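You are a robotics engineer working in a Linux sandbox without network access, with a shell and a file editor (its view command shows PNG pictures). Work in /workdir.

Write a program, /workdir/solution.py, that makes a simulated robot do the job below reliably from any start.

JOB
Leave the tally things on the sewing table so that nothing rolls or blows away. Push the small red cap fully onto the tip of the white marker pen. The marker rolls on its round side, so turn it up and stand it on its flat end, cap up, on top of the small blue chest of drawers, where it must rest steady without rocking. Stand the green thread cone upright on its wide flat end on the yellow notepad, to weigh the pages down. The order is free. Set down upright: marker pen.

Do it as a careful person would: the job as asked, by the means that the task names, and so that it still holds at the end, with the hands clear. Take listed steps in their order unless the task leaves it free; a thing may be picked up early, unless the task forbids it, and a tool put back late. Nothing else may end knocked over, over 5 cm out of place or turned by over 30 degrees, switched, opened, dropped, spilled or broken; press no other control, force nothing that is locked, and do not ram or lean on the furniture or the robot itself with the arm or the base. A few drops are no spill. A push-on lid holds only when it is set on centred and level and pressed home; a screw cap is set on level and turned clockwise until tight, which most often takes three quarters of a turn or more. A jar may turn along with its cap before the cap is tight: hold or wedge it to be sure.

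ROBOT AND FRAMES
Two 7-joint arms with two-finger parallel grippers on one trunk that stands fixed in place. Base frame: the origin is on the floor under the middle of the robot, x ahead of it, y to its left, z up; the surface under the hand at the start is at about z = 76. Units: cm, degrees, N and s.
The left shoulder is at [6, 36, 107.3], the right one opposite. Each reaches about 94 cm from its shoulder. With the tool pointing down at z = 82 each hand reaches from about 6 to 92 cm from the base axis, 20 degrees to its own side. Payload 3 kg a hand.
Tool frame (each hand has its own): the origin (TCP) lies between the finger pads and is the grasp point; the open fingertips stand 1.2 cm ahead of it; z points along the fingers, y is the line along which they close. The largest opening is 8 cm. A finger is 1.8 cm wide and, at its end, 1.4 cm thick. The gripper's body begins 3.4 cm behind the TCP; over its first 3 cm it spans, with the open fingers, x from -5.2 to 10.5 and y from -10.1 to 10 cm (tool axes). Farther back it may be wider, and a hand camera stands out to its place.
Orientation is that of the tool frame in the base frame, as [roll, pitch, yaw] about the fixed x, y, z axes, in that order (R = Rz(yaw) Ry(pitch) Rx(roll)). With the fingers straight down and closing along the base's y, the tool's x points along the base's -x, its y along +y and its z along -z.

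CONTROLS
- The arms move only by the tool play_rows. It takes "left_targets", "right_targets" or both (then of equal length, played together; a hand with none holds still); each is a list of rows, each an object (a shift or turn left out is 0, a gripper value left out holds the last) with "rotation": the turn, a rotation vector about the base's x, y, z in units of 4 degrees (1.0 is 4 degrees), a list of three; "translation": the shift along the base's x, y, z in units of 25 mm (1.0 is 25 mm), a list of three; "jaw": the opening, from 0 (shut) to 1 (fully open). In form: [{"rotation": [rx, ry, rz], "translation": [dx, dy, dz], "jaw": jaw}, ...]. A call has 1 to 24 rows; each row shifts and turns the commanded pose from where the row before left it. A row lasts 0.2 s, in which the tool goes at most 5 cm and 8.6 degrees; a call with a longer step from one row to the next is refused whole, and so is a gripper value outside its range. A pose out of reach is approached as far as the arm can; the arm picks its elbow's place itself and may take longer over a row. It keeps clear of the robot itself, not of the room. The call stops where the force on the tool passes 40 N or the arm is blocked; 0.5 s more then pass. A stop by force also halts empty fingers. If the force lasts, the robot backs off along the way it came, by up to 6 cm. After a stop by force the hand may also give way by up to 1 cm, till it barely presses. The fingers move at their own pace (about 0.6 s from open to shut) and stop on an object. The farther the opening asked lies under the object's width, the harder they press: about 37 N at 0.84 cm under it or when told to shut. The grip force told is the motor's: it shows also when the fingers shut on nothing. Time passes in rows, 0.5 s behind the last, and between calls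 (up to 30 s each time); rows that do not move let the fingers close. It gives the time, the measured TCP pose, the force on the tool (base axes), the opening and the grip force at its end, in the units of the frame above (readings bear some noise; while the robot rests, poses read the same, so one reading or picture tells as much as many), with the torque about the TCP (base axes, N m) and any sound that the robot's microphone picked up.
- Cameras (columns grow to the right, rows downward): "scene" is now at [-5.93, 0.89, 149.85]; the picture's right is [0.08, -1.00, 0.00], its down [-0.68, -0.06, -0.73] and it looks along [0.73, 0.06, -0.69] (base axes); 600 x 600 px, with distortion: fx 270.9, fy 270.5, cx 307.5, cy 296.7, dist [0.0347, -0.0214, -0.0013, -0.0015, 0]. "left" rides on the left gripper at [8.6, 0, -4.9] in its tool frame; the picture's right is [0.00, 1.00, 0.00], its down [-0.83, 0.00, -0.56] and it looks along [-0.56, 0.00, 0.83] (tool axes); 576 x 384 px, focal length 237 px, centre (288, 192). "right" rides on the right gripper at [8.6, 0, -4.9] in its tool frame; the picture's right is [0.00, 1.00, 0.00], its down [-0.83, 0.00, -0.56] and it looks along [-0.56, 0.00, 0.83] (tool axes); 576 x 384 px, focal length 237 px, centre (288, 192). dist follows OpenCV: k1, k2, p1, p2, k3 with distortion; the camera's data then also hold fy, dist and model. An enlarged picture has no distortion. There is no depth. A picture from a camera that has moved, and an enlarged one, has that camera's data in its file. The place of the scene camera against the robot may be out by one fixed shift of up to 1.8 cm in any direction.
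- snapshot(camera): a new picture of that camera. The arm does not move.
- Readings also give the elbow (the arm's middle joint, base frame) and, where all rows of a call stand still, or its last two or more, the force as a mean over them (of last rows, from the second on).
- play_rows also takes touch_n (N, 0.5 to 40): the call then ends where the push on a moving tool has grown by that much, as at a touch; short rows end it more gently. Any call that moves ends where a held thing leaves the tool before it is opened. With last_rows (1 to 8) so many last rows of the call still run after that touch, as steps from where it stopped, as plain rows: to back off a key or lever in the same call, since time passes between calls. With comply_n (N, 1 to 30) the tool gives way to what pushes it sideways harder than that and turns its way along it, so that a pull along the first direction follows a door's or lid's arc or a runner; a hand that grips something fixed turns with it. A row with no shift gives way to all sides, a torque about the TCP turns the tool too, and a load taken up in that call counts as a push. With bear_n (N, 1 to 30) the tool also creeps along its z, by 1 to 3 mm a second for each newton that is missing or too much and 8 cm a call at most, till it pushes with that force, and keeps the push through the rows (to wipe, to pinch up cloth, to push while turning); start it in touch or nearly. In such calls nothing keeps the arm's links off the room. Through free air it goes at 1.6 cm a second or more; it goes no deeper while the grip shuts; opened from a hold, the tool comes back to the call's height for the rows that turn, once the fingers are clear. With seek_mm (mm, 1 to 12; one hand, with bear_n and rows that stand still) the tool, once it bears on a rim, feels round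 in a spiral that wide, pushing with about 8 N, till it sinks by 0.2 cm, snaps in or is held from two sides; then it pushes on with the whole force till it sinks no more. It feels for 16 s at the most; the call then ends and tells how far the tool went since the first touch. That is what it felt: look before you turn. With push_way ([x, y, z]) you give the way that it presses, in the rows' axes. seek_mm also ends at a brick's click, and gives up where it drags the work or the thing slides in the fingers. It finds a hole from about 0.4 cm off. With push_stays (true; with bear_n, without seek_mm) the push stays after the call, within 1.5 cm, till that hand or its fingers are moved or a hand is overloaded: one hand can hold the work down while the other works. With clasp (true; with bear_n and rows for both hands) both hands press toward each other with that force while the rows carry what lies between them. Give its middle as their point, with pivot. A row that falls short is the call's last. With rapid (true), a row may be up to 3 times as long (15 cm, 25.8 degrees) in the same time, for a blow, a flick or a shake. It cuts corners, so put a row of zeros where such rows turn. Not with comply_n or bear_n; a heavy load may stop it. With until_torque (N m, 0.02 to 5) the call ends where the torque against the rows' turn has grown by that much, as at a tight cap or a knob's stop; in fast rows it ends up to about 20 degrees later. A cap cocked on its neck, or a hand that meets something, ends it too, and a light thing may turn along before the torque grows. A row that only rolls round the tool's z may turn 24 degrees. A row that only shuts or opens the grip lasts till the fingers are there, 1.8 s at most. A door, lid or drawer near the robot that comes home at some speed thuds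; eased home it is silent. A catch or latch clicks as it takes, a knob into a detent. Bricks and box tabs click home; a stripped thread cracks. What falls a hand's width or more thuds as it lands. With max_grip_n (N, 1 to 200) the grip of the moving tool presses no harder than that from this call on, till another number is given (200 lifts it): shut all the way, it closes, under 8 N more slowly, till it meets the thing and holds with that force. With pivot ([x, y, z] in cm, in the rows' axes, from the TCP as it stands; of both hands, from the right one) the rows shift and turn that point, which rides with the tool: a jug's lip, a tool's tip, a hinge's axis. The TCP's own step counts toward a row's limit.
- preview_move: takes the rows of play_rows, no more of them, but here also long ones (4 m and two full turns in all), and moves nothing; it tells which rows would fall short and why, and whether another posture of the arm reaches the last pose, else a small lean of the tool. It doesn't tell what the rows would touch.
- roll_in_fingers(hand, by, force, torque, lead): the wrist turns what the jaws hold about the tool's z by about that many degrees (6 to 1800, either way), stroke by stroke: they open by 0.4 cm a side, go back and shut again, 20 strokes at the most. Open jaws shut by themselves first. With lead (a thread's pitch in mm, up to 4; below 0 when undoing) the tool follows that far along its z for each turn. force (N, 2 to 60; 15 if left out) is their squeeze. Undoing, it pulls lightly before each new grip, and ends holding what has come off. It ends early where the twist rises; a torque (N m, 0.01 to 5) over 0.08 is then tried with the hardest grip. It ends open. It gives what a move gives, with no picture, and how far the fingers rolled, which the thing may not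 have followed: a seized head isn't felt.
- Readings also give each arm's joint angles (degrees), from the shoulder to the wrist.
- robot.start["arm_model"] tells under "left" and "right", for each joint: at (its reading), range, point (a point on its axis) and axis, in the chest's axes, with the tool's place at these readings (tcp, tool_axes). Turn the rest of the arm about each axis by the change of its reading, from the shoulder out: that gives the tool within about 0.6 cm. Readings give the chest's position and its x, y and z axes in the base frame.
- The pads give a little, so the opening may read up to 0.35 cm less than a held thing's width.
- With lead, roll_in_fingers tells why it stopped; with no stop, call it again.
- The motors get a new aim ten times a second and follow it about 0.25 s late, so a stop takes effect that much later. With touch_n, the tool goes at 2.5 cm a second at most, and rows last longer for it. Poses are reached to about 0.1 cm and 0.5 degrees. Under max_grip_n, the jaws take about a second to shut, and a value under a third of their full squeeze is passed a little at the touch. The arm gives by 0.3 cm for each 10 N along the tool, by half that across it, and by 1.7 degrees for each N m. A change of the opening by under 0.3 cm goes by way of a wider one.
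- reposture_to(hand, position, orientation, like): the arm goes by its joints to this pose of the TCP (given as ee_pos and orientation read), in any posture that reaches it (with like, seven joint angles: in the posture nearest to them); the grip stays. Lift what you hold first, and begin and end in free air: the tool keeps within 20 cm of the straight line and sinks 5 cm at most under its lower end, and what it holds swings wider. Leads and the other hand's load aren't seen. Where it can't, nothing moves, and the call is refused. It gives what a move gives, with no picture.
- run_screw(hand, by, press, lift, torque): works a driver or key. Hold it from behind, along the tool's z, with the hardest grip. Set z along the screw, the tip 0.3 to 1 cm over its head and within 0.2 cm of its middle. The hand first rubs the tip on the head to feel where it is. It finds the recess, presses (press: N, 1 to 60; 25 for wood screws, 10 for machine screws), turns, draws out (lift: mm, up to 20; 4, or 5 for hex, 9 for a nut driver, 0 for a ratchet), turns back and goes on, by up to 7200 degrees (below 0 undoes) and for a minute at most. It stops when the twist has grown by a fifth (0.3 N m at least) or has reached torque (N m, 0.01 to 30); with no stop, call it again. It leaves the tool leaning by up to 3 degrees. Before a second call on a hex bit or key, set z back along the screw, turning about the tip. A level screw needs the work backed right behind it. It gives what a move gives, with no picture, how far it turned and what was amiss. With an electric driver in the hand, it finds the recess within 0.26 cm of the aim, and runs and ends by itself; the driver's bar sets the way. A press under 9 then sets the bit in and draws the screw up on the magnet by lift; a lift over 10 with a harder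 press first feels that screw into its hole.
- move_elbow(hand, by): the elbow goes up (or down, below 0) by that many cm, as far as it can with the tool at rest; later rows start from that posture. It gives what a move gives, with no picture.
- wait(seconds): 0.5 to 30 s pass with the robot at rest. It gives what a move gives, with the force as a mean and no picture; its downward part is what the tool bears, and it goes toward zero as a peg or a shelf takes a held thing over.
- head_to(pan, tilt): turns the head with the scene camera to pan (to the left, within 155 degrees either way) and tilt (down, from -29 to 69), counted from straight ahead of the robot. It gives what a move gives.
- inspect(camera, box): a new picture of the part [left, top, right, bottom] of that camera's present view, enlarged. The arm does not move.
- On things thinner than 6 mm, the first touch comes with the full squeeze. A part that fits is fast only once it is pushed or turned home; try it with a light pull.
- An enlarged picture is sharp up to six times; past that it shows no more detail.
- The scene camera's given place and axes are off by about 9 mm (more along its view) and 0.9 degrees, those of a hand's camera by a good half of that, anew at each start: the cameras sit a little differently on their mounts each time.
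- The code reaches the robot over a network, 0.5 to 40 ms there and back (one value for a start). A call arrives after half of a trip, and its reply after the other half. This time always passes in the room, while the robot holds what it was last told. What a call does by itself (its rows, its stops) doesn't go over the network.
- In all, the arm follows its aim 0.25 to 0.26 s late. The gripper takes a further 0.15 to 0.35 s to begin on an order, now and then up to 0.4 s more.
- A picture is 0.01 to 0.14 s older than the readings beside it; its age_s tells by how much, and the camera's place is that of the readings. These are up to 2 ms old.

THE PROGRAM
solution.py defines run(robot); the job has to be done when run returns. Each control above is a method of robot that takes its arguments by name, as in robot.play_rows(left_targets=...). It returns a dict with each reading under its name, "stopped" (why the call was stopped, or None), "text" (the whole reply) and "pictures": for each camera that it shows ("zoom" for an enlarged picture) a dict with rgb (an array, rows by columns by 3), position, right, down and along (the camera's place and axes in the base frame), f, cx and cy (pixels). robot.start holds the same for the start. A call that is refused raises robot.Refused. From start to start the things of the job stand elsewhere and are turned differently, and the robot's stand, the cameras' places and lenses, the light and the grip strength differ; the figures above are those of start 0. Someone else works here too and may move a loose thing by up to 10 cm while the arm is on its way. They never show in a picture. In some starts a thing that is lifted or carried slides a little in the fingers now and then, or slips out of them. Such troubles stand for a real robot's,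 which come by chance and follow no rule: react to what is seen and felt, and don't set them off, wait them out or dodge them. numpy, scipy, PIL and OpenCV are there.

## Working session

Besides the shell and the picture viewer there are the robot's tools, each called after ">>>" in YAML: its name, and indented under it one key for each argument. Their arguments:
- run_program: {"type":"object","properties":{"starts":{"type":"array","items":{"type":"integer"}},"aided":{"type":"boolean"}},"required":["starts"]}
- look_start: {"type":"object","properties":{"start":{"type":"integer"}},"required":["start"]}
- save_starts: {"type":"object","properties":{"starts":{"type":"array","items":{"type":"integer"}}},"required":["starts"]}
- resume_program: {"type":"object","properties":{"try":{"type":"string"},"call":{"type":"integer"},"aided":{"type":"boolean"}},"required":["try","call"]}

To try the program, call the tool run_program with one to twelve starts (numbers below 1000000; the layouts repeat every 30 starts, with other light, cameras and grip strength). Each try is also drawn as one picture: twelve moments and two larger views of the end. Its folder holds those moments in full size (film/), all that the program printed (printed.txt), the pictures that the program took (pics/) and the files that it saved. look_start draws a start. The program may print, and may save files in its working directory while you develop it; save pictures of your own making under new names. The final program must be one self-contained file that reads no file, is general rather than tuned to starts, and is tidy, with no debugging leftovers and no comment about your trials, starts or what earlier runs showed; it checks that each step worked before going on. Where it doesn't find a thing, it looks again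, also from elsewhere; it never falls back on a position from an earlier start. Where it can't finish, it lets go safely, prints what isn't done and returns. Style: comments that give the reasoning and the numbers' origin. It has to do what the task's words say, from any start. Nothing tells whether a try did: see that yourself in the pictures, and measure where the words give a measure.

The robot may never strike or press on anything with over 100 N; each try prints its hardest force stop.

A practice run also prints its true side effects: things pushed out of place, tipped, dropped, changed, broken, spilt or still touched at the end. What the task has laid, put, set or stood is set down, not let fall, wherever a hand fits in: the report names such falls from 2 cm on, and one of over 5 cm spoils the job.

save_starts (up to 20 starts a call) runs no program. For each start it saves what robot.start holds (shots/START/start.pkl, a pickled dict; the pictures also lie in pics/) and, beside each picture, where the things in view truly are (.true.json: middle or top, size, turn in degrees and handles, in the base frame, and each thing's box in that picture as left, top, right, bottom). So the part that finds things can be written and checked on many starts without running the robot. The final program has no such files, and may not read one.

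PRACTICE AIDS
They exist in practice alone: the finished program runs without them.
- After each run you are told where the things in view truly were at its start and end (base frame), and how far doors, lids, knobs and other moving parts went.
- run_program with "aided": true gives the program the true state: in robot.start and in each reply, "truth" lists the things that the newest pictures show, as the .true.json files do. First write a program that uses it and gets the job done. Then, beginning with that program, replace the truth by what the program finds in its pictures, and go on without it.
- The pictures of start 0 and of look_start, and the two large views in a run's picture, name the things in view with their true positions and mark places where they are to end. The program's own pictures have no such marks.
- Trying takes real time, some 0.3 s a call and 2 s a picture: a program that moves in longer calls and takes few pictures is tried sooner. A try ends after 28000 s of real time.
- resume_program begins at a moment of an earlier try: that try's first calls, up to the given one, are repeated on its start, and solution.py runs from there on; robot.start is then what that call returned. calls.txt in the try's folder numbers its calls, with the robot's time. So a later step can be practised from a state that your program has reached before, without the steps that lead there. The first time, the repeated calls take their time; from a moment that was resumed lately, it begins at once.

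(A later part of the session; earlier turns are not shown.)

```bash
cd /workdir && ls && wc -l src/*.py && cat build.sh && cat src/a_head.py
```

```text
ba.py
build.sh
cal.py
chs.py
data
dbg.py
ed.py
exp_mouth.py
ikt.py
lg.sh
lib0.py
mont.py
over.py
pics
pm.py
pv.py
rp.py
runs
setA
setB
shots
show.py
solution.py
src
src_bak1
src_bak2
start0
stats.py
t1.py
t_arm.py
t_c.py
t_drop.py
t_drop2.py
t_held.py
t_hold.py
t_mask.py
t_ov.py
t_plan.py
t_reg.py
t_see.py
tab.py
tr.py
tri.py
  185 src/a_head.py
  389 src/b_see.py
  318 src/c_move.py
  622 src/d_job.py
    8 src/x_hand.py
   78 src/z_dev.py
 1600 total
#!/bin/bash
cd /workdir
if [ "$1" = final ]; then cat src/a_head.py src/b_see.py src/c_move.py src/d_job.py > solution.py
else cat src/a_head.py src/b_see.py src/c_move.py src/d_job.py src/z_dev.py $1 > solution.py; fi
python3 -c "import ast;ast.parse(open('solution.py').read())"
"""Stand the green cone on the notepad, cap the marker and stand it on the chest of drawers.

The marker is first stood on the table, so that one hand can put the cap on from above and
press it home against the table. It is then lifted by its cap on to the chest.

Each round of work begins with a look and does whatever is still missing. A thing that was
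moved or has slipped is therefore simply found and taken again.

Units are cm, degrees and N. A pose is a 4x4 matrix; a tool pose that the arm is sent to is a
"stance" [x, y, z, heading, roll, tilt]. Shapes were measured in enlarged hand-camera pictures.
"""
from collections import Counter
from contextlib import suppress
from dataclasses import dataclass
from itertools import product

import cv2
import numpy as np
from scipy.ndimage import map_coordinates
from scipy.optimize import minimize
from scipy.spatial.distance import cdist
from scipy.spatial.transform import Rotation

HANDS = ("left", "right")
UP = np.array([0.0, 0.0, 1.0])
TABLE_Z = 76.0
TABLE_HALF_WIDTH = 40.0
WORK_DEPTH = 62.0           # the loose things are sought this far in from the table's front edge


class Trouble(Exception):
    """A step did not work; the message says what was seen or felt."""


class Slid(Trouble):
    """The opening changed while a thing was carried."""


class Awkward(Trouble):
    """No grip is free with which a thing could be brought to its place."""

    def __init__(self, shape):
        super().__init__(f"no hand can take the {shape.name} where it has to go")
        self.shape = shape


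class Missing(Trouble):
    """A search of the whole table did not find a thing."""


# ---------------------------------------------------------------------------------- geometry

def pose(at=(0, 0, 0), axes="Z", *angles):
    """The pose at a point, turned about its own axes in the order given."""
    matrix = np.eye(4)
    matrix[:3, 3] = at
    for axis, angle in zip(axes, np.radians(angles)):
        i, j = {"X": (1, 2), "Y": (2, 0), "Z": (0, 1)}[axis]
        turn = np.eye(4)
        turn[i, i] = turn[j, j] = np.cos(angle)
        turn[j, i], turn[i, j] = np.sin(angle), -np.sin(angle)
        matrix = matrix @ turn
    return matrix


def moved(matrix, points):
    return np.asarray(points, float) @ matrix[:3, :3].T + matrix[:3, 3]


def local(matrix, points):
    return (np.asarray(points, float) - matrix[:3, 3]) @ matrix[:3, :3]


def heading_of(vector):
    return np.degrees(np.arctan2(vector[1], vector[0]))


def lathe(*profile):
    """Corner points of a convex round body from its (height, radius) profile."""
    angle = np.linspace(0, 2 * np.pi, 24, endpoint=False)
    return np.vstack([np.c_[r * np.cos(angle), r * np.sin(angle), np.full(24, z)] for z, r in profile])


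def block(xs, ys, zs):
    return np.array([(x, y, z) for x in xs for y in ys for z in zs], float)


def surroundings(points, matrix, margin):
    """Points of a thing, moved to its pose and spread by a margin to all sides."""
    return (moved(matrix, points)[:, None] + block(*[(-margin, margin)] * 3)).reshape(-1, 3)


@dataclass(frozen=True)
class Prism:
    """An obstacle: a rectangle with rounded corners, drawn out along z. Covers box and cylinder."""
    centre: tuple
    half: tuple
    radius: float = 0.0

    def distance(self, points):
        beyond = np.abs(points - self.centre) - self.half
        flat = np.hypot(*np.moveaxis(np.maximum(beyond[..., :2], 0), -1, 0))
        flat += np.minimum(beyond[..., :2].max(-1), 0) - self.radius
        high = beyond[..., 2]
        return np.hypot(np.maximum(flat, 0), np.maximum(high, 0)) + np.minimum(np.maximum(flat, high), 0)

    def corners(self):
        if self.radius:
            return lathe((-self.half[2], self.radius), (self.half[2], self.radius)) + self.centre
        return block(*[(-half, half) for half in self.half]) + self.centre


def post(x, y, low, high, radius):
    return Prism((x, y, (low + high) / 2), (0, 0, (high - low) / 2), radius)


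def crate(xs, ys, zs):
    limits = np.array([xs, ys, zs], float)
    return Prism(tuple(limits.mean(1)), tuple(np.diff(limits)[:, 0] / 2))


# ------------------------------------------------------------------------------------ things

@dataclass(frozen=True, eq=False)
class Shape:
    """A kind of thing. Its origin is the middle of the face it stands on, z runs up its axis."""
    name: str
    colour: str
    coloured: list          # convex parts that show this colour
    plain: list             # its other convex parts
    prisms: list
    height: float
    lying: tuple = None     # on its side: height of the origin, and lean of the axis from upright
    spins: tuple = (0,)     # turns about its axis from which a fit is begun
    glossy: tuple = ()      # flat faces that glare may turn white

    @property
    def middle(self):
        """The point of the axis in the middle of the coloured parts."""
        heights = self.coloured[0][:, 2]
        return UP * (heights.min() + heights.max()) / 2

    def parts(self, matrix):
        """Corner points of all its convex parts, at a pose."""
        return [moved(matrix, part) for part in self.coloured + self.plain]


RADIUS = 0.9                # of both barrel and cap
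BARREL_TOP = 8.75           # the cap's mouth comes to rest here when it is home
NECK_TOP = 11.25            # a cap that misses the neck stands on it at this height
CAP_HEIGHT = 4.7
BARREL = lathe((0, RADIUS), (BARREL_TOP, RADIUS))
CAP_TOP = lathe((CAP_HEIGHT, 0.74))
CAP_PARTS = [lathe((0, RADIUS), (4.48, RADIUS), (CAP_HEIGHT, 0.74)),
             block((0.85, 1.25), (-0.17, 0.17), (0.8, 4.33))]       # the clip marks the cap's x

PEN = Shape("marker pen", "red",
            [lathe((BARREL_TOP, 0.55), (10.8, 0.55), (11.3, 0.3)), lathe((11.3, 0.18), (11.9, 0.18), (12.2, 0.02))],
            [BARREL], [post(0, 0, 0, 12.2, RADIUS)], 12.2, (RADIUS, 90))
CAP = Shape("cap", "red", CAP_PARTS, [], [post(0, 0, 0, CAP_HEIGHT, 1.1)], CAP_HEIGHT,
            (RADIUS, 90), (60, 180, 300), (CAP_TOP,))
CAPPED = Shape("capped marker", "red", [part + UP * BARREL_TOP for part in CAP_PARTS], [BARREL],
               [post(0, 0, 0, 13.45, 1.1)], BARREL_TOP + CAP_HEIGHT, (RADIUS, 90), (60, 180, 300),
               (CAP_TOP + UP * BARREL_TOP,))
CONE = Shape("green cone", "green", [lathe((0.5, 3.4), (10.3, 2.44), (10.7, 1.3))], [lathe((10.7, 1.2), (12, 1.2))],
             [post(0, 0, 0, top, radius) for top, radius in ((5, 3.4), (8, 2.9), (10.5, 2.5), (12, 1.2))],
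             12.0, (3.42, 95.5))
PAD = Shape("notepad", "yellow", [block((-10.5, 10.5), (-13.7, 13.7), (0.4, 0.8))], [],
            [crate((-10.5, 10.5), (-13.7, 13.7), (0, 0.8))], 0.8, None, (0, 45, 90, 135))
CHEST = Shape("chest of drawers", "slate", [block((-8, 8), (-9, 9), (0, 12.2))], [],
              [crate((-8, 8), (-9, 9), (0, 12.2)), crate((-10.8, 10.8), (-4, 4), (0, 8.6))],  # with handles
              12.2, None, (0, 30, 60, 90, 120, 150))

# The fixed fittings, from the middle of the table's front edge (x inward, y to the left).
FITTINGS = [post(14.5, -4, 0, 53, 1.0),                             # pole of the thread stand
            crate((4, 26), (-5, -3), (49.5, 51.5)),                 # its cross arm
            post(7.5, -4, 0, 7.2, 5.0), post(7.5, -4, 0, 14.2, 0.6),   # empty plate and spindle
            post(21.5, -4, 0, 7.2, 5.0), post(21.5, -4, 0, 19.2, 3.4),  # plate with the red cone
            crate((35, 90), (13, 27), (0, 25)), crate((40, 52), (15, 24), (0, 31)),  # sewing machine
            crate((47, 68), (-7, 0), (0, 7))]                       # brush
# Other red things, with 1.3 cm to spare for an error in their place: on the table the red cone and
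# the brush's handle, and on the notepad the binding strip, which may be at either end.
RED_FITTINGS = [post(21.5, -4, 6, 19, 4.6), crate((45.5, 69.5), (-8.5, 1.5), (3, 8))]
BINDING = [block((-11.8, 11.8), (13 * end, 17.3 * end), (0, 1)) for end in (1, -1)]
```

```bash
cd /workdir && cat src/c_move.py
```

```text
# ------------------------------------------------------------------------------------ moving

def tool_pose(stance):
    """At heading 0 and tilt 0 the fingers point down and the camera is on the robot's side.

    A positive tilt raises the camera. The heading is not wrapped: it follows the last joint.
    """
    return pose(stance[:3], "ZXY", stance[3], stance[4], stance[5] + 180)


def tool_turns(stances):
    angles = stances[..., 3:].reshape(-1, 3) + (0, 0, 180)
    return Rotation.from_euler("ZXY", angles, degrees=True).as_matrix().reshape(stances.shape[:-1] + (3, 3))


def stance_of(matrix, near):
    heading, roll, tilt = Rotation.from_matrix(matrix[:3, :3] * (-1, 1, -1)).as_euler("ZXY", degrees=True)
    return np.r_[matrix[:3, 3], near + (heading - near + 180) % 360 - 180, roll, tilt]


def shifted(stances, shift):
    return stances + np.concatenate([shift, np.zeros_like(shift)], -1)


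def drawn_back(stances, distance):
    return shifted(stances, -distance * tool_turns(stances)[..., 2])


def upright(hold, foot, heading):
    """The stance at which a thing, at the pose hold in the tool, stands upright on the point foot."""
    x, y, z = hold[:3, 2] * (-1, 1, -1)
    stance = np.array([0, 0, 0, heading, np.degrees(np.arcsin(y)), np.degrees(np.arctan2(-x, z))])
    return shifted(stance, foot - moved(tool_pose(stance), hold[:3, 3]))


def subdivide(paths, cm, degrees):
    """Paths (..., waypoint, 6) in steps no longer than given, without their first points."""
    pieces = []
    for start, end in zip(np.moveaxis(paths, -2, 0)[:-1], np.moveaxis(paths, -2, 0)[1:]):
        change = end - start
        longest = max(np.linalg.norm(change[..., :3], axis=-1).max() / cm,
                      np.linalg.norm(change[..., 3:], axis=-1).max() / degrees)
        count = int(np.ceil(longest - 1e-6))
        pieces += [start + change * (i + 1) / count for i in range(count)]
    return np.stack(pieces or [paths[..., -1, :]], -2)


# Balls (x, y, z, radius) that fill out the hand in the tool frame, as the other hand's camera shows it.
HAND_BALLS = np.array(
    [(0, y, -5.9, 2.5) for y in np.linspace(-7.8, 7.8, 9)]                  # the slim, wide body
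    + [(x, y, -4.7, 1.3) for x in (-0.9, 0.9) for y in (-8.9, 8.9)]
    + [(-3.7, 0, -6, 2.0), (-3.7, 0, -7.5, 2.0)]                            # a block on its back
    + [(9.2, 0, -6, 2.0), (6.8, 0, -7.5, 1.2), (4.5, 0, -8.5, 1.2)]         # the camera on its stalk
    + [(0, y, -8.5, 3.0) for y in np.linspace(-7.4, 7.4, 6)]
    + [(0, y, -13, 3.4) for y in (-6.6, 6.6)]                               # knob and cable
    + [(0, 0, z, 5.3) for z in (-14, -18, -22, -26)])                       # the wrist
FINGER_BALLS = np.array([(0, 0.7, 0.3, 1.0), (0, 0.9, -1.2, 1.1), (0, 1.5, -2.8, 1.5)])
# Balls on the forearm: how far back from the wrist, how far toward its side plate, radius.
FOREARM_BALLS = np.array([(0, 0, 6), (0, 8, 5), (6, 8, 4.5), (12, 7.5, 4.5), (19, 4, 5.5), (26, 0, 6.3),
                          (32, 0, 6.5), (39, 0, 7.5)])


class Chain:
    """One arm's joints, worked out for many postures at once."""

    def __init__(self, model, chest, plate_side):
        self.points, self.axes = moved(chest, model["point"]), np.array(model["axis"]) @ chest[:3, :3].T
        self.tcp, self.tool = moved(chest, model["tcp"]), chest[:3, :3] @ np.array(model["tool_axes"]).T
        self.at, self.limits, self.plate_side = np.array(model["at"]), np.array(model["range"]), plate_side

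    def forward(self, joints):
        """The tool's place and axes, and a point and the axis of each joint."""
        turn, shift, points, axes = np.eye(3)[None], np.zeros((len(joints), 3)), [], []
        for point, axis, angle in zip(self.points, self.axes, np.radians(joints - self.at).T[..., None, None]):
            cross = np.cross(np.eye(3), axis)
            points.append(turn @ point + shift)
            turn = turn @ (np.eye(3) + np.sin(angle) * cross + (1 - np.cos(angle)) * cross @ cross)
            axes.append(turn @ axis)
            shift = points[-1] - turn @ point
        return turn @ self.tcp + shift, turn @ self.tool, np.stack(points, 1), np.stack(axes, 1)

    def forearm(self, points, axes):
        back = axes[:, 4] * np.sign(((points[:, 3] - points[:, 4]) * axes[:, 4]).sum(1, keepdims=True))
        return (points[:, None, 4] + back[:, None] * FOREARM_BALLS[:, :1]
                + self.plate_side * axes[:, None, 5] * FOREARM_BALLS[:, 1:2])

    def follow(self, joints, steps):
        """Joint angles, miss in cm and forearm balls at each step of paths (path, step, 6).

        Like the robot, this takes the least joint motion that does each step.
        """
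        angles, misses, forearms = [], [], []
        for place, turn in zip(np.moveaxis(steps[..., :3], 1, 0), np.moveaxis(tool_turns(steps), 1, 0)):
            for last in (False, False, False, True):
                tcp, tool, points, axes = self.forward(joints)
                # 30 cm of shift weigh as much as a radian of turn.
                error = np.c_[(place - tcp) / 30, np.cross(tool, turn, axis=1).sum(2) / 2]
                if not last:
                    rates = np.concatenate([np.cross(axes, tcp[:, None] - points) / 30, axes], 2)
                    pull = np.linalg.solve(rates.transpose(0, 2, 1) @ rates + 1e-3 * np.eye(6), error[..., None])
                    joints = joints + np.degrees(rates @ pull)[..., 0]
            angles.append(joints)
            misses.append(30 * np.linalg.norm(error, axis=1))
            forearms.append(self.forearm(points, axes))
        return np.stack(angles, 1), np.stack(misses, 1), np.stack(forearms, 1)


class Link:
    """The robot, with its latest readings."""

    def __init__(self, robot):
        self.robot, self.readings = robot, dict(robot.start)

    def call(self, name, **arguments):
        try:
            reply = getattr(self.robot, name)(**arguments)
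        except self.robot.Refused as refusal:
            raise Trouble(f"the robot refused {name}: {refusal}") from None
        self.readings.update(reply)
        return reply


class Arm:
    """One arm with its gripper and camera."""

    LEAST_ROOM = 0.4        # cm; things are placed to about 0.3 cm
    LEAST_MARGIN = 5.0      # degrees; at a joint's limit the robot swings its elbow far out

    def __init__(self, name, link):
        self.name, self.link = name, link
        start = link.readings
        chest = np.eye(4)
        chest[:3] = np.c_[np.transpose(start["chest axes"]), start["chest position"]]
        self.chain = Chain(start["arm_model"][name], chest, -1 if name == "left" else 1)
        self.home = self.aim = stance_of(self.pose, 0)
        self.gains = white_gains(start["pictures"][name])
        self.mount, self.mount_quality = calibrate_mount(start["pictures"][name], self.opening)
        self.load = self.hold = None    # the shape that is held, and its pose in the tool frame
        self.scene = self.other = None

    def reading(self, key):
        return np.array(self.link.readings[f"{self.name}_{key}"], float)

    @property
    def pose(self):
        return pose(self.reading("ee_pos"), "ZYX", *self.reading("orientation")[::-1])

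    @property
    def stance(self):
        return stance_of(self.pose, self.aim[3])

    @property
    def opening(self):
        return float(self.reading("opening"))

    # Pictures

    def view_of(self, picture):
        tool = self.pose
        parts = [HAND_FRONT] + [finger for part in FINGER_PARTS for finger in finger_points(part, self.opening)]
        return View(picture, tool @ self.mount, self.gains, [moved(tool, part) for part in parts],
                    self.load and {self.load: tool @ self.hold})

    def snapshot(self):
        return self.link.call("snapshot", camera=self.name)["pictures"][self.name]

    def close_up(self, points):
        """An enlarged picture that takes in these points."""
        lens = self.link.robot.start["pictures"][self.name]
        size = np.array(lens["rgb"].shape[1::-1])
        seen = local(self.pose @ self.mount, points)
        pixels = np.clip(seen[:, :2] / np.maximum(seen[:, 2:], 1) * lens["f"] + (lens["cx"], lens["cy"]), 0, size)
        # A box of the picture's own proportions; past six times an enlargement shows no more.
        box = np.floor(size * np.clip((np.ptp(pixels, axis=0) / size).max(), 1 / 6, 1))
        corner = np.clip(np.round((pixels.min(0) + pixels.max(0) - box) / 2), 0, size - box)
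        reply = self.link.call("inspect", camera=self.name, box=[int(edge) for edge in (*corner, *(corner + box))])
        return reply["pictures"]["zoom"]

    # Planning

    def balls(self):
        """Middles and radii of the balls that fill out this arm as it stands."""
        _, _, points, axes = self.chain.forward(self.reading("joint angles")[None])
        return (np.vstack([moved(self.pose, HAND_BALLS[:, :3]), self.chain.forearm(points, axes)[0]]),
                np.r_[HAND_BALLS[:, 3], FOREARM_BALLS[:, 2]])

    def room(self, centres, radii, obstacles, floor):
        """The least gap between balls (..., ball, 3) and the obstacles, the floor and the other arm."""
        gaps = centres[..., 2] - floor
        for matrix, prisms in obstacles:
            inside = local(matrix, centres)
            for prism in prisms:
                gaps = np.minimum(gaps, prism.distance(inside))
        # The robot keeps its arms a few cm apart, and would leave the path to do so.
        others, other_radii = self.other.balls()
        apart = cdist(centres.reshape(-1, 3), others) - other_radii - 4
        return (np.minimum(gaps, apart.min(1).reshape(gaps.shape)) - radii).min(-1)

    def cost(self, paths, joints, opening, obstacles, load=None, floor=None, ends_only=False):
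        """What speaks against each path (path, waypoint, 6), and the joint angles at its end.

        The cost is infinite where a path is out of reach or blocked. load is a held (shape, hold).
        With a floor given the hand is at work there, and only the fingers may come down to it.
        ends_only is for looking ahead, where the way between two stances is chosen later.
        """
        steps = subdivide(paths, *((8, 18) if ends_only else (2, 8)))
        checked = slice(-1, None) if ends_only else slice(None)
        tips = np.vstack(finger_points(FINGER_BALLS[:, :3], opening))
        tip_radii = np.tile(FINGER_BALLS[:, 3], 2)
        if load:
            shape, hold = load
            radius = shape.prisms[0].radius
            axis = np.outer(np.linspace(radius, shape.height - radius, 7), UP)
            tips, tip_radii = np.vstack([tips, moved(hold, axis)]), np.r_[tip_radii, np.full(7, radius)]
        turns, places = np.swapaxes(tool_turns(steps[:, checked]), -1, -2), steps[:, checked, None, :3]
        room = np.minimum(self.room(HAND_BALLS[:, :3] @ turns + places, HAND_BALLS[:, 3], obstacles, floor or TABLE_Z),
                          self.room(tips @ turns + places, tip_radii, obstacles, 0 if floor else TABLE_Z))
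        costs, joints = np.full(len(paths), np.inf), np.broadcast_to(joints, (len(paths), 7)).copy()
        free = np.flatnonzero(room.min(1) > self.LEAST_ROOM)
        if len(free):
            angles, misses, forearms = self.chain.follow(joints[free], steps[free])
            room = np.minimum(room[free], self.room(forearms[:, checked], FOREARM_BALLS[:, 2], obstacles, TABLE_Z))
            margin = np.minimum(angles - self.chain.limits[:, 0], self.chain.limits[:, 1] - angles).min(2)
            # The arm loses a way to move when it is stretched (elbow under 27 degrees) or the wrist is straight.
            margin = np.minimum(margin, angles[..., 3] - 27)
            straight = np.exp(-(angles[..., 5] / 10) ** 2)
            crowding = 30 * np.exp(-np.abs(room) / 1.2) + (30 * np.exp(-np.abs(margin) / 8) + 6 * straight)[:, checked]
            swing = np.abs(np.diff(angles, axis=1, prepend=joints[free, None])).max(2).sum(1)
            allowed = (room.min(1) > self.LEAST_ROOM) & (margin.min(1) > self.LEAST_MARGIN) & (misses.max(1) < 0.5)
            costs[free] = np.where(allowed, crowding.max(1) + crowding.mean(1) + swing / 40, np.inf)
            joints[free] = angles[:, -1]
        return costs, joints

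    def route(self, goal, opening):
        """The best way to a stance: straight, or up, across (perhaps nearer the robot) and down."""
        start, (inward, leftward) = self.aim, self.scene.table[:3, :2].T
        paths = [np.linspace(start, goal, 5)]
        for rise in (0, 4, 9, 15, 23):
            up, down = start.copy(), goal.copy()
            up[2] = down[2] = max(start[2], goal[2]) + rise
            for nearer, turned in product((0, 12, 24), (0.5, 0, 1)):
                between = shifted((up + down) / 2, -nearer * inward)
                between[3:] = up[3:] + turned * (down - up)[3:]
                paths.append([start, up, between, down, goal])
        if self.load and goal[2] > start[2] + 6:    # a load may also stay low until it is well over the table
            for share, x, y in product((0.3, 0.6), (0, 4, 8), (0, -4, 4)):
                low = shifted(start + share * (goal - start), x * inward + y * leftward)
                high = low.copy()
                low[2], high[2] = start[2], goal[2]
                paths.append([start, low, high, (high + goal) / 2, goal])
        paths, load = np.array(paths), self.load and (self.load, self.hold)
        legs = np.linalg.norm(np.diff(paths[..., :3], axis=1), axis=2)
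        costs = legs.sum(1) / 12
        if load:    # a thing that slips out bounces about a third as far as it fell, and should stay on the table
            points = np.linspace(paths[:, :-1, :3], paths[:, 1:, :3], 7)
            scatter = np.maximum(points[..., 2] - TABLE_Z, 1) / 3
            risk = np.exp(-np.maximum(self.scene.from_edge(points), 0) / scatter) + scatter / 30
            costs += 2 * (risk.mean(0) * legs).sum(1)
        # The short ways are tried first, as one of them mostly does.
        for batch in np.array_split(np.argsort(costs), [4, 16]):
            against = self.cost(paths[batch], self.reading("joint angles"), opening, self.scene.obstacles(), load)[0]
            if np.isfinite(against).any():
                return paths[batch[np.argmin(against + costs[batch])]][1:]
        return None

    # Moving

    def play(self, stances, opening=None, cm=3.0, degrees=7.0, **options):
        """Go through stances on straight lines; returns why the robot stopped early, or None."""
        steps = subdivide(np.vstack([self.aim, stances]), cm, degrees)
        turns = Rotation.from_matrix(tool_turns(np.vstack([self.aim, steps])))
        # Rows count shifts in 2.5 cm and turns in 4 degrees, and the jaw in its full 8 cm.
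        rows = [{"translation": (shift / 2.5).tolist(), "rotation": (turn / 4).tolist()} for shift, turn in
                zip(np.diff(steps[:, :3], axis=0, prepend=self.aim[None, :3]),
                    (turns[1:] * turns[:-1].inv()).as_rotvec(degrees=True))]
        if opening is not None:
            rows[0]["jaw"] = opening / 8
        # A load that slides down drags over the table, so it is felt for after every 4.5 cm.
        count = int(np.clip(4.5 / cm, 1, 24)) if self.load else 24
        for first in range(0, len(rows), count):
            before = self.opening
            reply = self.link.call("play_rows", **{self.name + "_targets": rows[first:first + count]}, **options)
            self.aim = steps[:first + count][-1]
            off = self.stance - self.aim
            # The robot counts on from its aim, but from where it is after a stop or a miss.
            if reply["stopped"] or np.linalg.norm(off[:3]) > 0.3 or np.linalg.norm(off[3:]) > 1.2:
                self.aim = self.stance
            if self.load and before - self.opening > 0.15:
                raise Slid(f"the {self.load.name} slid in the fingers")
            if reply["stopped"]:
                return reply["stopped"]
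            if np.linalg.norm(off[:3]) > 1.5 or np.linalg.norm(off[3:]) > 5:
                raise Trouble(f"the {self.name} hand fell short by {np.linalg.norm(off[:3]):.1f} cm")
        return None

    def go(self, stances, opening=None, **options):
        """Like play, for a move on which nothing should be met."""
        stopped = self.play(stances, opening, **options)
        if stopped:
            raise Trouble(f"the {self.name} hand was stopped: {stopped}")

    def travel(self, goals, opening=None):
        """Go to the first of the goals to which there is a free way, and return its index."""
        for rise in (0, 4, 4):      # a hand that is hemmed in may get free by going straight up
            if rise:
                self.go([shifted(self.aim, UP * rise)], cm=0.5)
            for index, goal in enumerate(goals):
                path = self.route(goal, max(self.opening, opening or 0))
                if path is not None:
                    self.go(path, opening, cm=1.5 if self.load else 3.0)
                    return index
        raise Trouble(f"there is no free way for the {self.name} hand")

    def grip(self, opening, **options):
        """Open or shut the fingers; the further rows give them time to get there."""
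        self.link.call("play_rows", **{self.name + "_targets": [{"jaw": opening / 8}, {}, {}]}, **options)
```

```bash
cd /workdir && sed -n 1,420p src/d_job.py
```

```text
# ----------------------------------------------------------------------------------- the job

GOOD_FIT = 0.33             # misfit; a right match leaves under 0.2, a wrong one mostly over 0.5
HOVER = 7.0                 # this far back from a grip the thing is in the middle of the picture
CLEAR_Z = 91.0              # with the TCP this high the fingers pass over cone, chest and standing pen
HEADINGS = np.arange(-240, 241, 15)
TILTS = (-45, -35, -25, -12, 0, 15, 30, 45, 60, 75)
LYING_TILTS = {-35: 8, -25: 0, -18: 0, -12: 0, -5: 0, 5: 8, 15: 12}     # with what speaks against each
HOOK_LEAN = 22.0            # leaning so, the cap's low rim passes the neck's top before its high rim lands


@dataclass(frozen=True)
class Grip:
    """How a kind of thing is taken."""
    standing: dict          # heights on its axis to choose from when it stands, each with what speaks against it
    lying: dict             # the same when it lies
    width: float
    opening: float          # with which the fingers come to it
    askew: int              # the most by which this opening lets them come askew to it when it lies
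    lift: float = 2.5       # how high over a surface it is carried


# Standing things are taken high, so that their tops stay off the gripper's body. A lying one is
# taken near its middle, yet far enough from its foot for the hand to clear the table once it is level.
# The cone can slide 3.2 cm and still be held; it should then not yet catch on the pad.
GRIPS = {CONE: Grip({9.2: 0}, {7.0: 0, 8.5: 5}, 5.2, 8.0, 24, 4.2),
         PEN: Grip({7.0: 0}, {5.8: 0, 4.6: 2, 7.0: 12, 8.0: 20}, 1.7, 4.5, 36),
         CAP: Grip({2.5: 0, 3.3: 5}, {2.5: 0, 3.2: 3}, 1.8, 4.5, 36),
         CAPPED: Grip({11.25: 0}, {6.5: 0, 5.0: 3, 8.0: 3, 11.25: 10}, 1.7, 4.5, 36)}


def settled(hold):
    """The pose of a thing in the tool once the flat pads have pushed it straight and to their middle."""
    axis = hold[:3, 2]
    on_axis = moved(hold, UP * (-hold[:3, 3] @ axis))
    turn = np.eye(4)
    turn[:3, :3] = Rotation.align_vectors([axis * (1, 0, 1)], [axis])[0].as_matrix()
    return pose(on_axis * (1, 0, 1)) @ turn @ pose(-on_axis) @ hold


def framing(shape, matrix, margin):
    """Points that a picture of a thing's coloured parts has to take in."""
    return surroundings(np.vstack(shape.coloured), matrix, margin)


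class Job:
    def __init__(self, robot):
        self.link = Link(robot)
        self.arms = [Arm(name, self.link) for name in HANDS]
        self.scene = None
        self.loose = [CHEST, CONE, PAD, CAP, PEN]       # large things first: they hide the small ones

    # Finding things

    def scene_view(self, picture=None):
        picture = picture or self.link.call("snapshot", camera="scene")["pictures"]["scene"]
        camera = np.eye(4)
        camera[:3] = np.c_[picture["right"], picture["down"], picture["along"], picture["position"]]
        return View(picture, camera, white_gains(picture))

    def survey(self):
        pictures = self.link.robot.start["pictures"]
        hand_views = [arm.view_of(pictures[arm.name]) for arm in self.arms]
        views = hand_views + [self.scene_view(pictures["scene"])]
        table = find_table(views)
        for pan in (0, 45, -45, 90, -90):
            if table is None:
                self.link.call("head_to", pan=pan, tilt=45)
                views.append(self.scene_view())
                table = find_table(views)
        if table is None:
            raise Trouble("the table was not found")
        self.scene = Scene(table)
        for arm, other in zip(self.arms, self.arms[::-1]):
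            arm.scene, arm.other = self.scene, other
        for arm, view in zip(self.arms, hand_views):
            self.look(arm, view)

    def look(self, arm, view=None):
        """Bring what is known of the loose things up to date with what a hand's camera shows."""
        scene, things = self.scene, self.scene.things
        view = view or arm.view_of(arm.snapshot())
        close_ups = {}

        def explains(shape, point):
            gap = view.project(moved(things[shape], shape.middle)) - view.project(point)
            return np.linalg.norm(gap) * view.depth(point) / view.f < 1.5

        def close_up(point):
            pixel = tuple(view.project(point).round())
            if pixel not in close_ups:
                close_ups[pixel] = arm.view_of(arm.close_up(point + block(*[(-2.8, 2.8)] * 3)))
            return close_ups[pixel]

        for shape in self.loose:
            if shape is arm.load:
                continue
            known, lacking = scene.agreement(view, shape)
            unseen = shape in things and known == np.inf
            patches = scene.patches(view, shape)
            if shape.colour != "red":
                results = [scene.match(view, shape, *patch) for patch in patches]
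            elif unseen or lacking < 0.5 or shape in things and any(explains(shape, point) for point, _ in patches):
                continue
            else:   # a few pixels wide in the whole picture, so each patch that may be it is enlarged
                results = [scene.match(close_up(point), shape, point, floor) for point, floor in patches
                           if not any(other.colour == "red" and explains(other, point) for other in things)]
            error, matrix = best(results)
            # What is known gives way only to a clearly better match.
            if error < (0.08 if unseen else min(0.6 * known, GOOD_FIT)):
                things[shape] = matrix
            elif 0.55 < lacking < np.inf and view.depth(things[shape][:3, 3]) < 40:     # farther off, a pole may hide it
                scene.forget(shape)

    def focus(self, arm, shape, picture=None):
        """Measure a thing from close by, where it is thought to be; forget it if it is not there."""
        matrix = self.scene.things.get(shape)
        if matrix is None:
            return False
        view = arm.view_of(picture or arm.close_up(framing(shape, matrix, 1.0)))
        point = moved(matrix, shape.middle)
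        error, matrix = self.scene.match(view, shape, point, self.scene.floor(point))
        # The glossy table mirrors things and so widens their outlines; a match just where it was expected may be poorer.
        if error < GOOD_FIT or error < 1.7 * GOOD_FIT and np.linalg.norm(moved(matrix, shape.middle) - point) < 0.4:
            self.scene.things[shape] = matrix
            return True
        self.scene.forget(shape)
        return False

    def nearest_arms(self, point):
        return sorted(self.arms, key=lambda arm: np.linalg.norm(arm.chain.points[0] - point))

    def peer(self, point, side=0):
        """Look at a point from above, from a height at which the hand clears all loose things."""
        facing = heading_of(self.scene.table[:3, 0]) + side
        stances = np.array([(0, 0, 0, facing + turn, 0, tilt) for tilt in (15, 0, 30, -15) for turn in (0, -25, 25, -50, 50)], float)
        for stance in stances:
            camera = tool_pose(stance) @ CAMERA_MOUNT
            sight = camera[:3, :3] @ (0, -0.1, 1)       # a little above the picture's middle, off the fingers
            stance[:3] = point + sight * (TABLE_Z + 27 + camera[2, 3] - point[2]) / sight[2] - camera[:3, 3]
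        for arm in self.nearest_arms(point):
            costs = arm.cost(np.stack([np.tile(arm.aim, (len(stances), 1)), stances], 1), arm.reading("joint angles"),
                             8, self.scene.obstacles(), ends_only=True)[0] + np.arange(len(stances)) / 5
            if np.isfinite(costs).any():
                arm.travel(stances[np.argsort(costs)[:min(np.isfinite(costs).sum(), 4)]], 8.0)
                self.look(arm)
                return

    def likely_points(self, shape):
        """Where to look for a thing: where it last was, where the head sees its colour, then all over."""
        if shape in self.scene.last_seen:
            yield self.scene.last_seen[shape][:3, 3], 0
        for point, _ in self.scene.patches(self.scene_view(), shape):
            yield point, 0
        for side in (0, -70, 70):
            for x, y in ((14, 22), (14, -24), (32, 22), (34, -24), (14, 4), (48, -20)):
                yield moved(self.scene.table, (x, y, 0)), side

    def need(self, shape):
        """The pose of a thing, after a search if it is not known."""
        if shape not in self.scene.things and any(arm.load for arm in self.arms):
            raise Trouble(f"the {shape.name} is out of sight, and a search needs empty hands")
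        for point, side in self.likely_points(shape) if shape not in self.scene.things else ():
            try:
                self.peer(point, side)
            except Trouble as trouble:
                print(f"While looking for the {shape.name}: {trouble}.")
            if shape in self.scene.things:
                break
        if shape not in self.scene.things:
            raise Missing(f"the {shape.name} is nowhere to be seen on the table")
        return self.scene.things[shape]

    def check_hold(self, arm, picture=None):
        """Make sure that the load is still held, and measure how it now sits in the fingers."""
        shape = arm.load
        if not 0.75 < arm.opening / GRIPS[shape].width < 1.4:
            raise Trouble(f"the {shape.name} is no longer in the fingers")
        for margin in (1.2, 5.0):
            view = arm.view_of(picture or arm.close_up(framing(shape, arm.pose @ arm.hold, margin)))
            error, hold = self.scene.match_held(view, shape, arm.pose, arm.hold)
            if error < GOOD_FIT:
                arm.hold = hold
                return
            picture = None
        raise Trouble(f"the {shape.name} does not show in the fingers as it should")

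    # Choosing grips and places

    def grips(self, shape, matrix):
        """Stances from which a thing can be gripped, what speaks against each, and where on it they grip."""
        grip = GRIPS[shape]
        if stands(matrix):
            choices = [(along, heading, tilt, cost) for along, cost in grip.standing.items()
                       for heading in HEADINGS for tilt in TILTS]
        else:
            # The camera is on the side of its top, so that it still shows when the thing is turned up.
            # Where room is short the pads may close askew: they then turn the thing into line.
            choices = [(along, heading_of(matrix[:3, 2]) + turn + askew, tilt, cost + abs(askew) / 2 + tilt_cost)
                       for along, cost in grip.lying.items() for tilt, tilt_cost in LYING_TILTS.items()
                       for turn in (-180, 180) for askew in range(-grip.askew, grip.askew + 1, 12)]
        alongs, headings, tilts, costs = np.array(choices, float).T
        points = moved(matrix, np.outer(alongs, UP))
        # The corners of the fingertips, 1.2 cm ahead and 0.9 cm aside, stay 0.2 cm off the surface.
        lowest = 1.2 * np.cos(np.radians(tilts)) + 0.9 * np.abs(np.sin(np.radians(tilts)))
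        points[:, 2] = np.maximum(points[:, 2], self.scene.floor(points[0]) + lowest + 0.2)
        stances = np.c_[points, headings, 0 * tilts, tilts]
        turns = tool_turns(stances)
        balls = local(matrix, HAND_BALLS[:, :3] @ np.swapaxes(turns, 1, 2) + points[:, None])
        gaps = np.min([prism.distance(balls) - HAND_BALLS[:, 3] for prism in shape.prisms], (0, 2))
        costs[gaps < 0.5] = np.inf
        if shape in (CAP, CAPPED) and stands(matrix):
            # The clip stays off the pads if it points within 35 degrees of the way along them.
            across = np.abs(turns[..., 1] @ matrix[:3, 0])
            costs += 3 * across + 25 * (across > 0.62)
        return stances, costs, alongs

    def reach(self, arm, origins, joints, stances, shape, floor, hook=False):
        """The cost of working at each of some stances, coming from origins, and the joints there."""
        under = [base for base in (CHEST, PAD) if abs(TABLE_Z + base.height - floor) < 0.3]
        obstacles = self.scene.obstacles(skip=[shape, *under, *[PEN] * hook])
        away = drawn_back(stances, 1 if hook else HOVER)
        costs, joints = arm.cost(np.stack([np.broadcast_to(origins, away.shape), away], 1), joints,
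                                 GRIPS[shape].opening, obstacles, floor=floor, ends_only=True)
        free = np.isfinite(costs)
        if free.any():
            more, joints[free] = arm.cost(np.stack([away, stances], 1)[free], joints[free], GRIPS[shape].opening,
                                          obstacles, floor=floor)
            costs[free] += more
        return costs, joints

    def places(self, arm, origin, joints, shape, hold, spots):
        """Stances that stand a held thing on one of spots [(foot, cost)], best first, with cost and joints."""
        stances = np.array([upright(hold, np.zeros(3), heading) for heading in HEADINGS])
        stances = np.vstack([shifted(stances, np.tile(foot, (len(stances), 1))) for foot, _ in spots])
        foot = spots[0][0]
        hook = shape is CAP and PEN in self.scene.things and bool(np.linalg.norm(foot - self.neck_top()) < 3)
        costs, joints = self.reach(arm, origin, joints, stances, shape, TABLE_Z if hook else foot[2], hook)
        costs += np.repeat([cost for _, cost in spots], len(HEADINGS))
        order = np.argsort(costs)[:np.isfinite(costs).sum()]
        return stances[order], costs[order], joints[order]

    def plan(self, arm, shape, stages):
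        """Grips, best first, with which a thing can be stood at a spot of each stage in turn.

        A stage is (spots, height of the thing's origin over the spot).
        """
        matrix = self.scene.things[shape]
        stances, costs, alongs = self.grips(shape, matrix)
        floor = self.scene.floor(moved(matrix, shape.middle))
        more, joints = self.reach(arm, arm.aim, arm.reading("joint angles"), stances, shape, floor)
        costs += more
        totals, good = np.full(len(stances), np.inf), 0
        # Where a thing can be put depends on where and at what tilt it is gripped, not on the heading.
        while good < 10 and np.isfinite(costs).any():
            first = np.argmin(costs)
            origin, posture, onward = stances[first], joints[first], 0
            hold = settled(np.linalg.inv(tool_pose(origin)) @ matrix)
            for index, (spots, rise) in enumerate(stages):
                ends, end_costs, end_joints = self.places(arm, origin, posture, shape, hold @ pose(-UP * rise), spots)
                if not len(ends):
                    onward += 100 if index else np.inf      # after a first stage it can be taken anew
                    break
                origin, posture, onward = ends[0], end_joints[0], onward + end_costs[0]
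            alike = (alongs == alongs[first]) & (stances[:, 5] == stances[first, 5])
            totals[alike], costs[alike] = costs[alike] + onward, np.inf
            good += onward < 100
        return stances[np.argsort(totals)[:min(np.isfinite(totals).sum(), 6)]]

    def spots_on(self, base):
        """The middle of the chest or pad, and places round it that are still well in from the edges."""
        matrix, (half_x, half_y, _) = self.need(base), base.prisms[0].half
        offsets = [(x * (half_x - 6), y * (half_y - 6)) for x in (0, -1, 1) for y in (0, -1, 1)]
        return [(moved(matrix, (x, y, base.height)), 2.5 * np.hypot(x, y)) for x, y in offsets]

    def free_spots(self, shape, near, at_least=0.0):
        """Places on the table where a thing can stand with room round it: near a point, but that far from it."""
        grid = np.array([(x, y, 0) for x in range(5, 35, 2) for y in range(-35, 36, 2)], float)
        feet = moved(self.scene.table, grid)
        room = np.min([prism.distance(local(matrix, feet + 5 * UP))
                       for matrix, prisms in self.scene.obstacles(skip=(shape, PAD)) for prism in prisms], 0)
        costs = 50 * np.exp(-room / 3) + 70 * np.exp(-self.scene.from_edge(feet) / 5)
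        # The level hand needs room behind it, which the front of the table has; and a short way is a safe one.
        way = np.linalg.norm((feet - near)[:, :2], axis=1)
        costs += grid[:, 0] / 5 + way / 5
        if CAP in self.scene.things:    # the hand that takes the cap is 20 cm wide
            costs += 10 * np.exp((12 - np.linalg.norm(feet - moved(self.scene.things[CAP], CAP.middle), axis=1)) / 2)
        spots = []
        for index in np.argsort(costs):
            foot = feet[index]
            free = room[index] > shape.prisms[0].radius + 2 and way[index] >= at_least and not self.scene.over(PAD, foot, -7)
            if free and len(spots) < 10 and all(np.linalg.norm(foot - other) > 4.5 for other, _ in spots):
                spots.append((foot, costs[index]))
        return spots

    def neck_top(self):
        return moved(self.scene.things[PEN], UP * NECK_TOP)

    # Taking and setting down

    def approach(self, shape, stages):
        """Bring a hand over a thing and see it from there; returns the arm and the stance of its grip."""
        watching, doubted = None, False
        for _ in range(6):
            point = moved(self.need(shape), shape.middle)
            onward = stages()
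            for arm in self.nearest_arms(point):
                grips = self.plan(arm, shape, onward)
                if len(grips):
                    break
            else:
                if watching or doubted:
                    raise Awkward(shape)
                self.scene.forget(shape)    # it may have been seen wrongly from afar
                doubted = True
                continue
            # The hand stays high until it has looked, for things may have been moved meanwhile.
            stations = drawn_back(grips, HOVER)
            stations[:, 2] = np.maximum(stations[:, 2], CLEAR_Z)
            near = (np.linalg.norm((stations - arm.aim)[:, :3], axis=1) < 3) & (np.abs(stations - arm.aim)[:, 3:].max(1) < 8)
            if arm is watching and near.any():
                return arm, grips[near.argmax()]
            arm.travel(stations, GRIPS[shape].opening)
            self.look(arm)
            watching = arm if self.focus(arm, shape) else None
        raise Trouble(f"the {shape.name} was never where the last look had shown it")

    def confirm(self, arm, shape):
        """Measure a thing afresh; returns by how much its place had to be put right."""
        before = self.scene.things[shape]
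        if self.focus(arm, shape):
            after = self.scene.things[shape]
            shift = moved(after, shape.middle) - moved(before, shape.middle)
            if np.linalg.norm(shift) < 0.8 and after[:3, 2] @ before[:3, 2] > 0.99:
                return shift
        raise Trouble(f"the {shape.name} has been moved")

    def take(self, shape, stages):
        """Pick a thing up in a grip that suits the stages that stages() names; returns the arm."""
        arm, grip = self.approach(shape, stages)
        hover = drawn_back(grip, HOVER)
        arm.travel([hover])
        try:
            # The last look is from between the fingers, where it is the most exact. A stop takes effect
            # 0.25 s late, so the last bit, where the fingertips come near the table, is crept.
            for short, step in ((0.7, 0.5), (0, 0.1)):
                grip = shifted(grip, self.confirm(arm, shape))
                if arm.play([drawn_back(grip, short)], cm=step, touch_n=4) and np.linalg.norm((arm.aim - grip)[:3]) > 0.4:
                    raise Trouble(f"the fingers touched something on their way to the {shape.name}")
            arm.grip(0)
            if abs(arm.opening - GRIPS[shape].width) > 0.8:
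                raise Trouble(f"the fingers shut to {arm.opening:.1f} cm, which is not the {shape.name}'s width")
        except Trouble:
            arm.grip(GRIPS[shape].opening)
            arm.play([hover], cm=1.0)
            raise
        arm.load, arm.hold = shape, settled(np.linalg.inv(arm.pose) @ self.scene.remove(shape))
        self.lift(arm)
        return arm

    def lift(self, arm):
        """Raise the load to the height at which it is carried, and see how it sits."""
        for _ in range(4):
            points = np.vstack(arm.load.parts(arm.pose @ arm.hold))
            lack = self.scene.floor(points.mean(0)) + GRIPS[arm.load].lift - points[:, 2].min()
            if lack < 0.7:
                return
            with suppress(Slid):
                arm.go([shifted(arm.aim, UP * lack)], cm=1.0)
            self.check_hold(arm)

    def bring(self, arm, spots, height):
        """Carry the load to that height over the best of the spots; returns the spot."""
        for _ in range(4):
            stances = self.places(arm, arm.aim, arm.reading("joint angles"), arm.load, arm.hold, spots)[0][:8]
            if not len(stances):
                break
            try:
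                chosen = stances[arm.travel([shifted(stance, UP * height) for stance in stances])]
                return moved(tool_pose(chosen), arm.hold[:3, 3])
            except Slid:
                self.check_hold(arm)
                self.lift(arm)
        raise Trouble(f"the {arm.name} hand cannot bring the {arm.load.name} to its place")

    def set_down(self, arm, spots):
        """Stand the load upright on one of the spots that spots() names, let go and draw back."""
        shape = arm.load
        for _ in range(4):
            foot = self.bring(arm, spots(), GRIPS[shape].lift)
            self.check_hold(arm)
            self.look(arm)
            if min(np.linalg.norm(foot - other) for other, _ in spots()) < 1.5:
                break
        else:
            raise Trouble(f"the place for the {shape.name} kept changing")
        heading = arm.aim[3]
        arm.go([upright(arm.hold, foot + UP * 2.0, heading)], cm=0.7, degrees=3)
        if not arm.play([upright(arm.hold, foot - UP * 1.2, heading)], cm=0.15, touch_n=2):
            raise Trouble(f"the {shape.name} met no surface where it was to stand")
        self.let_go(arm, foot)

    def let_go(self, arm, foot):
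        """Release a load that stands on the point foot, draw back and see that it stays standing."""
        shape = arm.load
        self.scene.things[shape] = pose(foot)
        arm.load = arm.hold = None
        # Loosened first, the fingers still hem it in while it settles on its foot.
        arm.grip(arm.opening + 0.6)
        arm.grip(GRIPS[shape].opening)
        arm.go([drawn_back(arm.aim, HOVER)], cm=1.0)
        self.look(arm)
        if not self.focus(arm, shape) or not stands(self.scene.things[shape]):
            raise Trouble(f"the {shape.name} does not stand where it was set down")

    def give_up_load(self, arm):
        """Lower whatever is between the fingers until it bears on something, let go and rise."""
        arm.grip(0)     # fingers that have just lost a thing take a moment to meet
        drop = arm.aim[2] - self.scene.floor(arm.aim[:3]) - 1.5
        if arm.opening > 0.5 and drop > 0:
```

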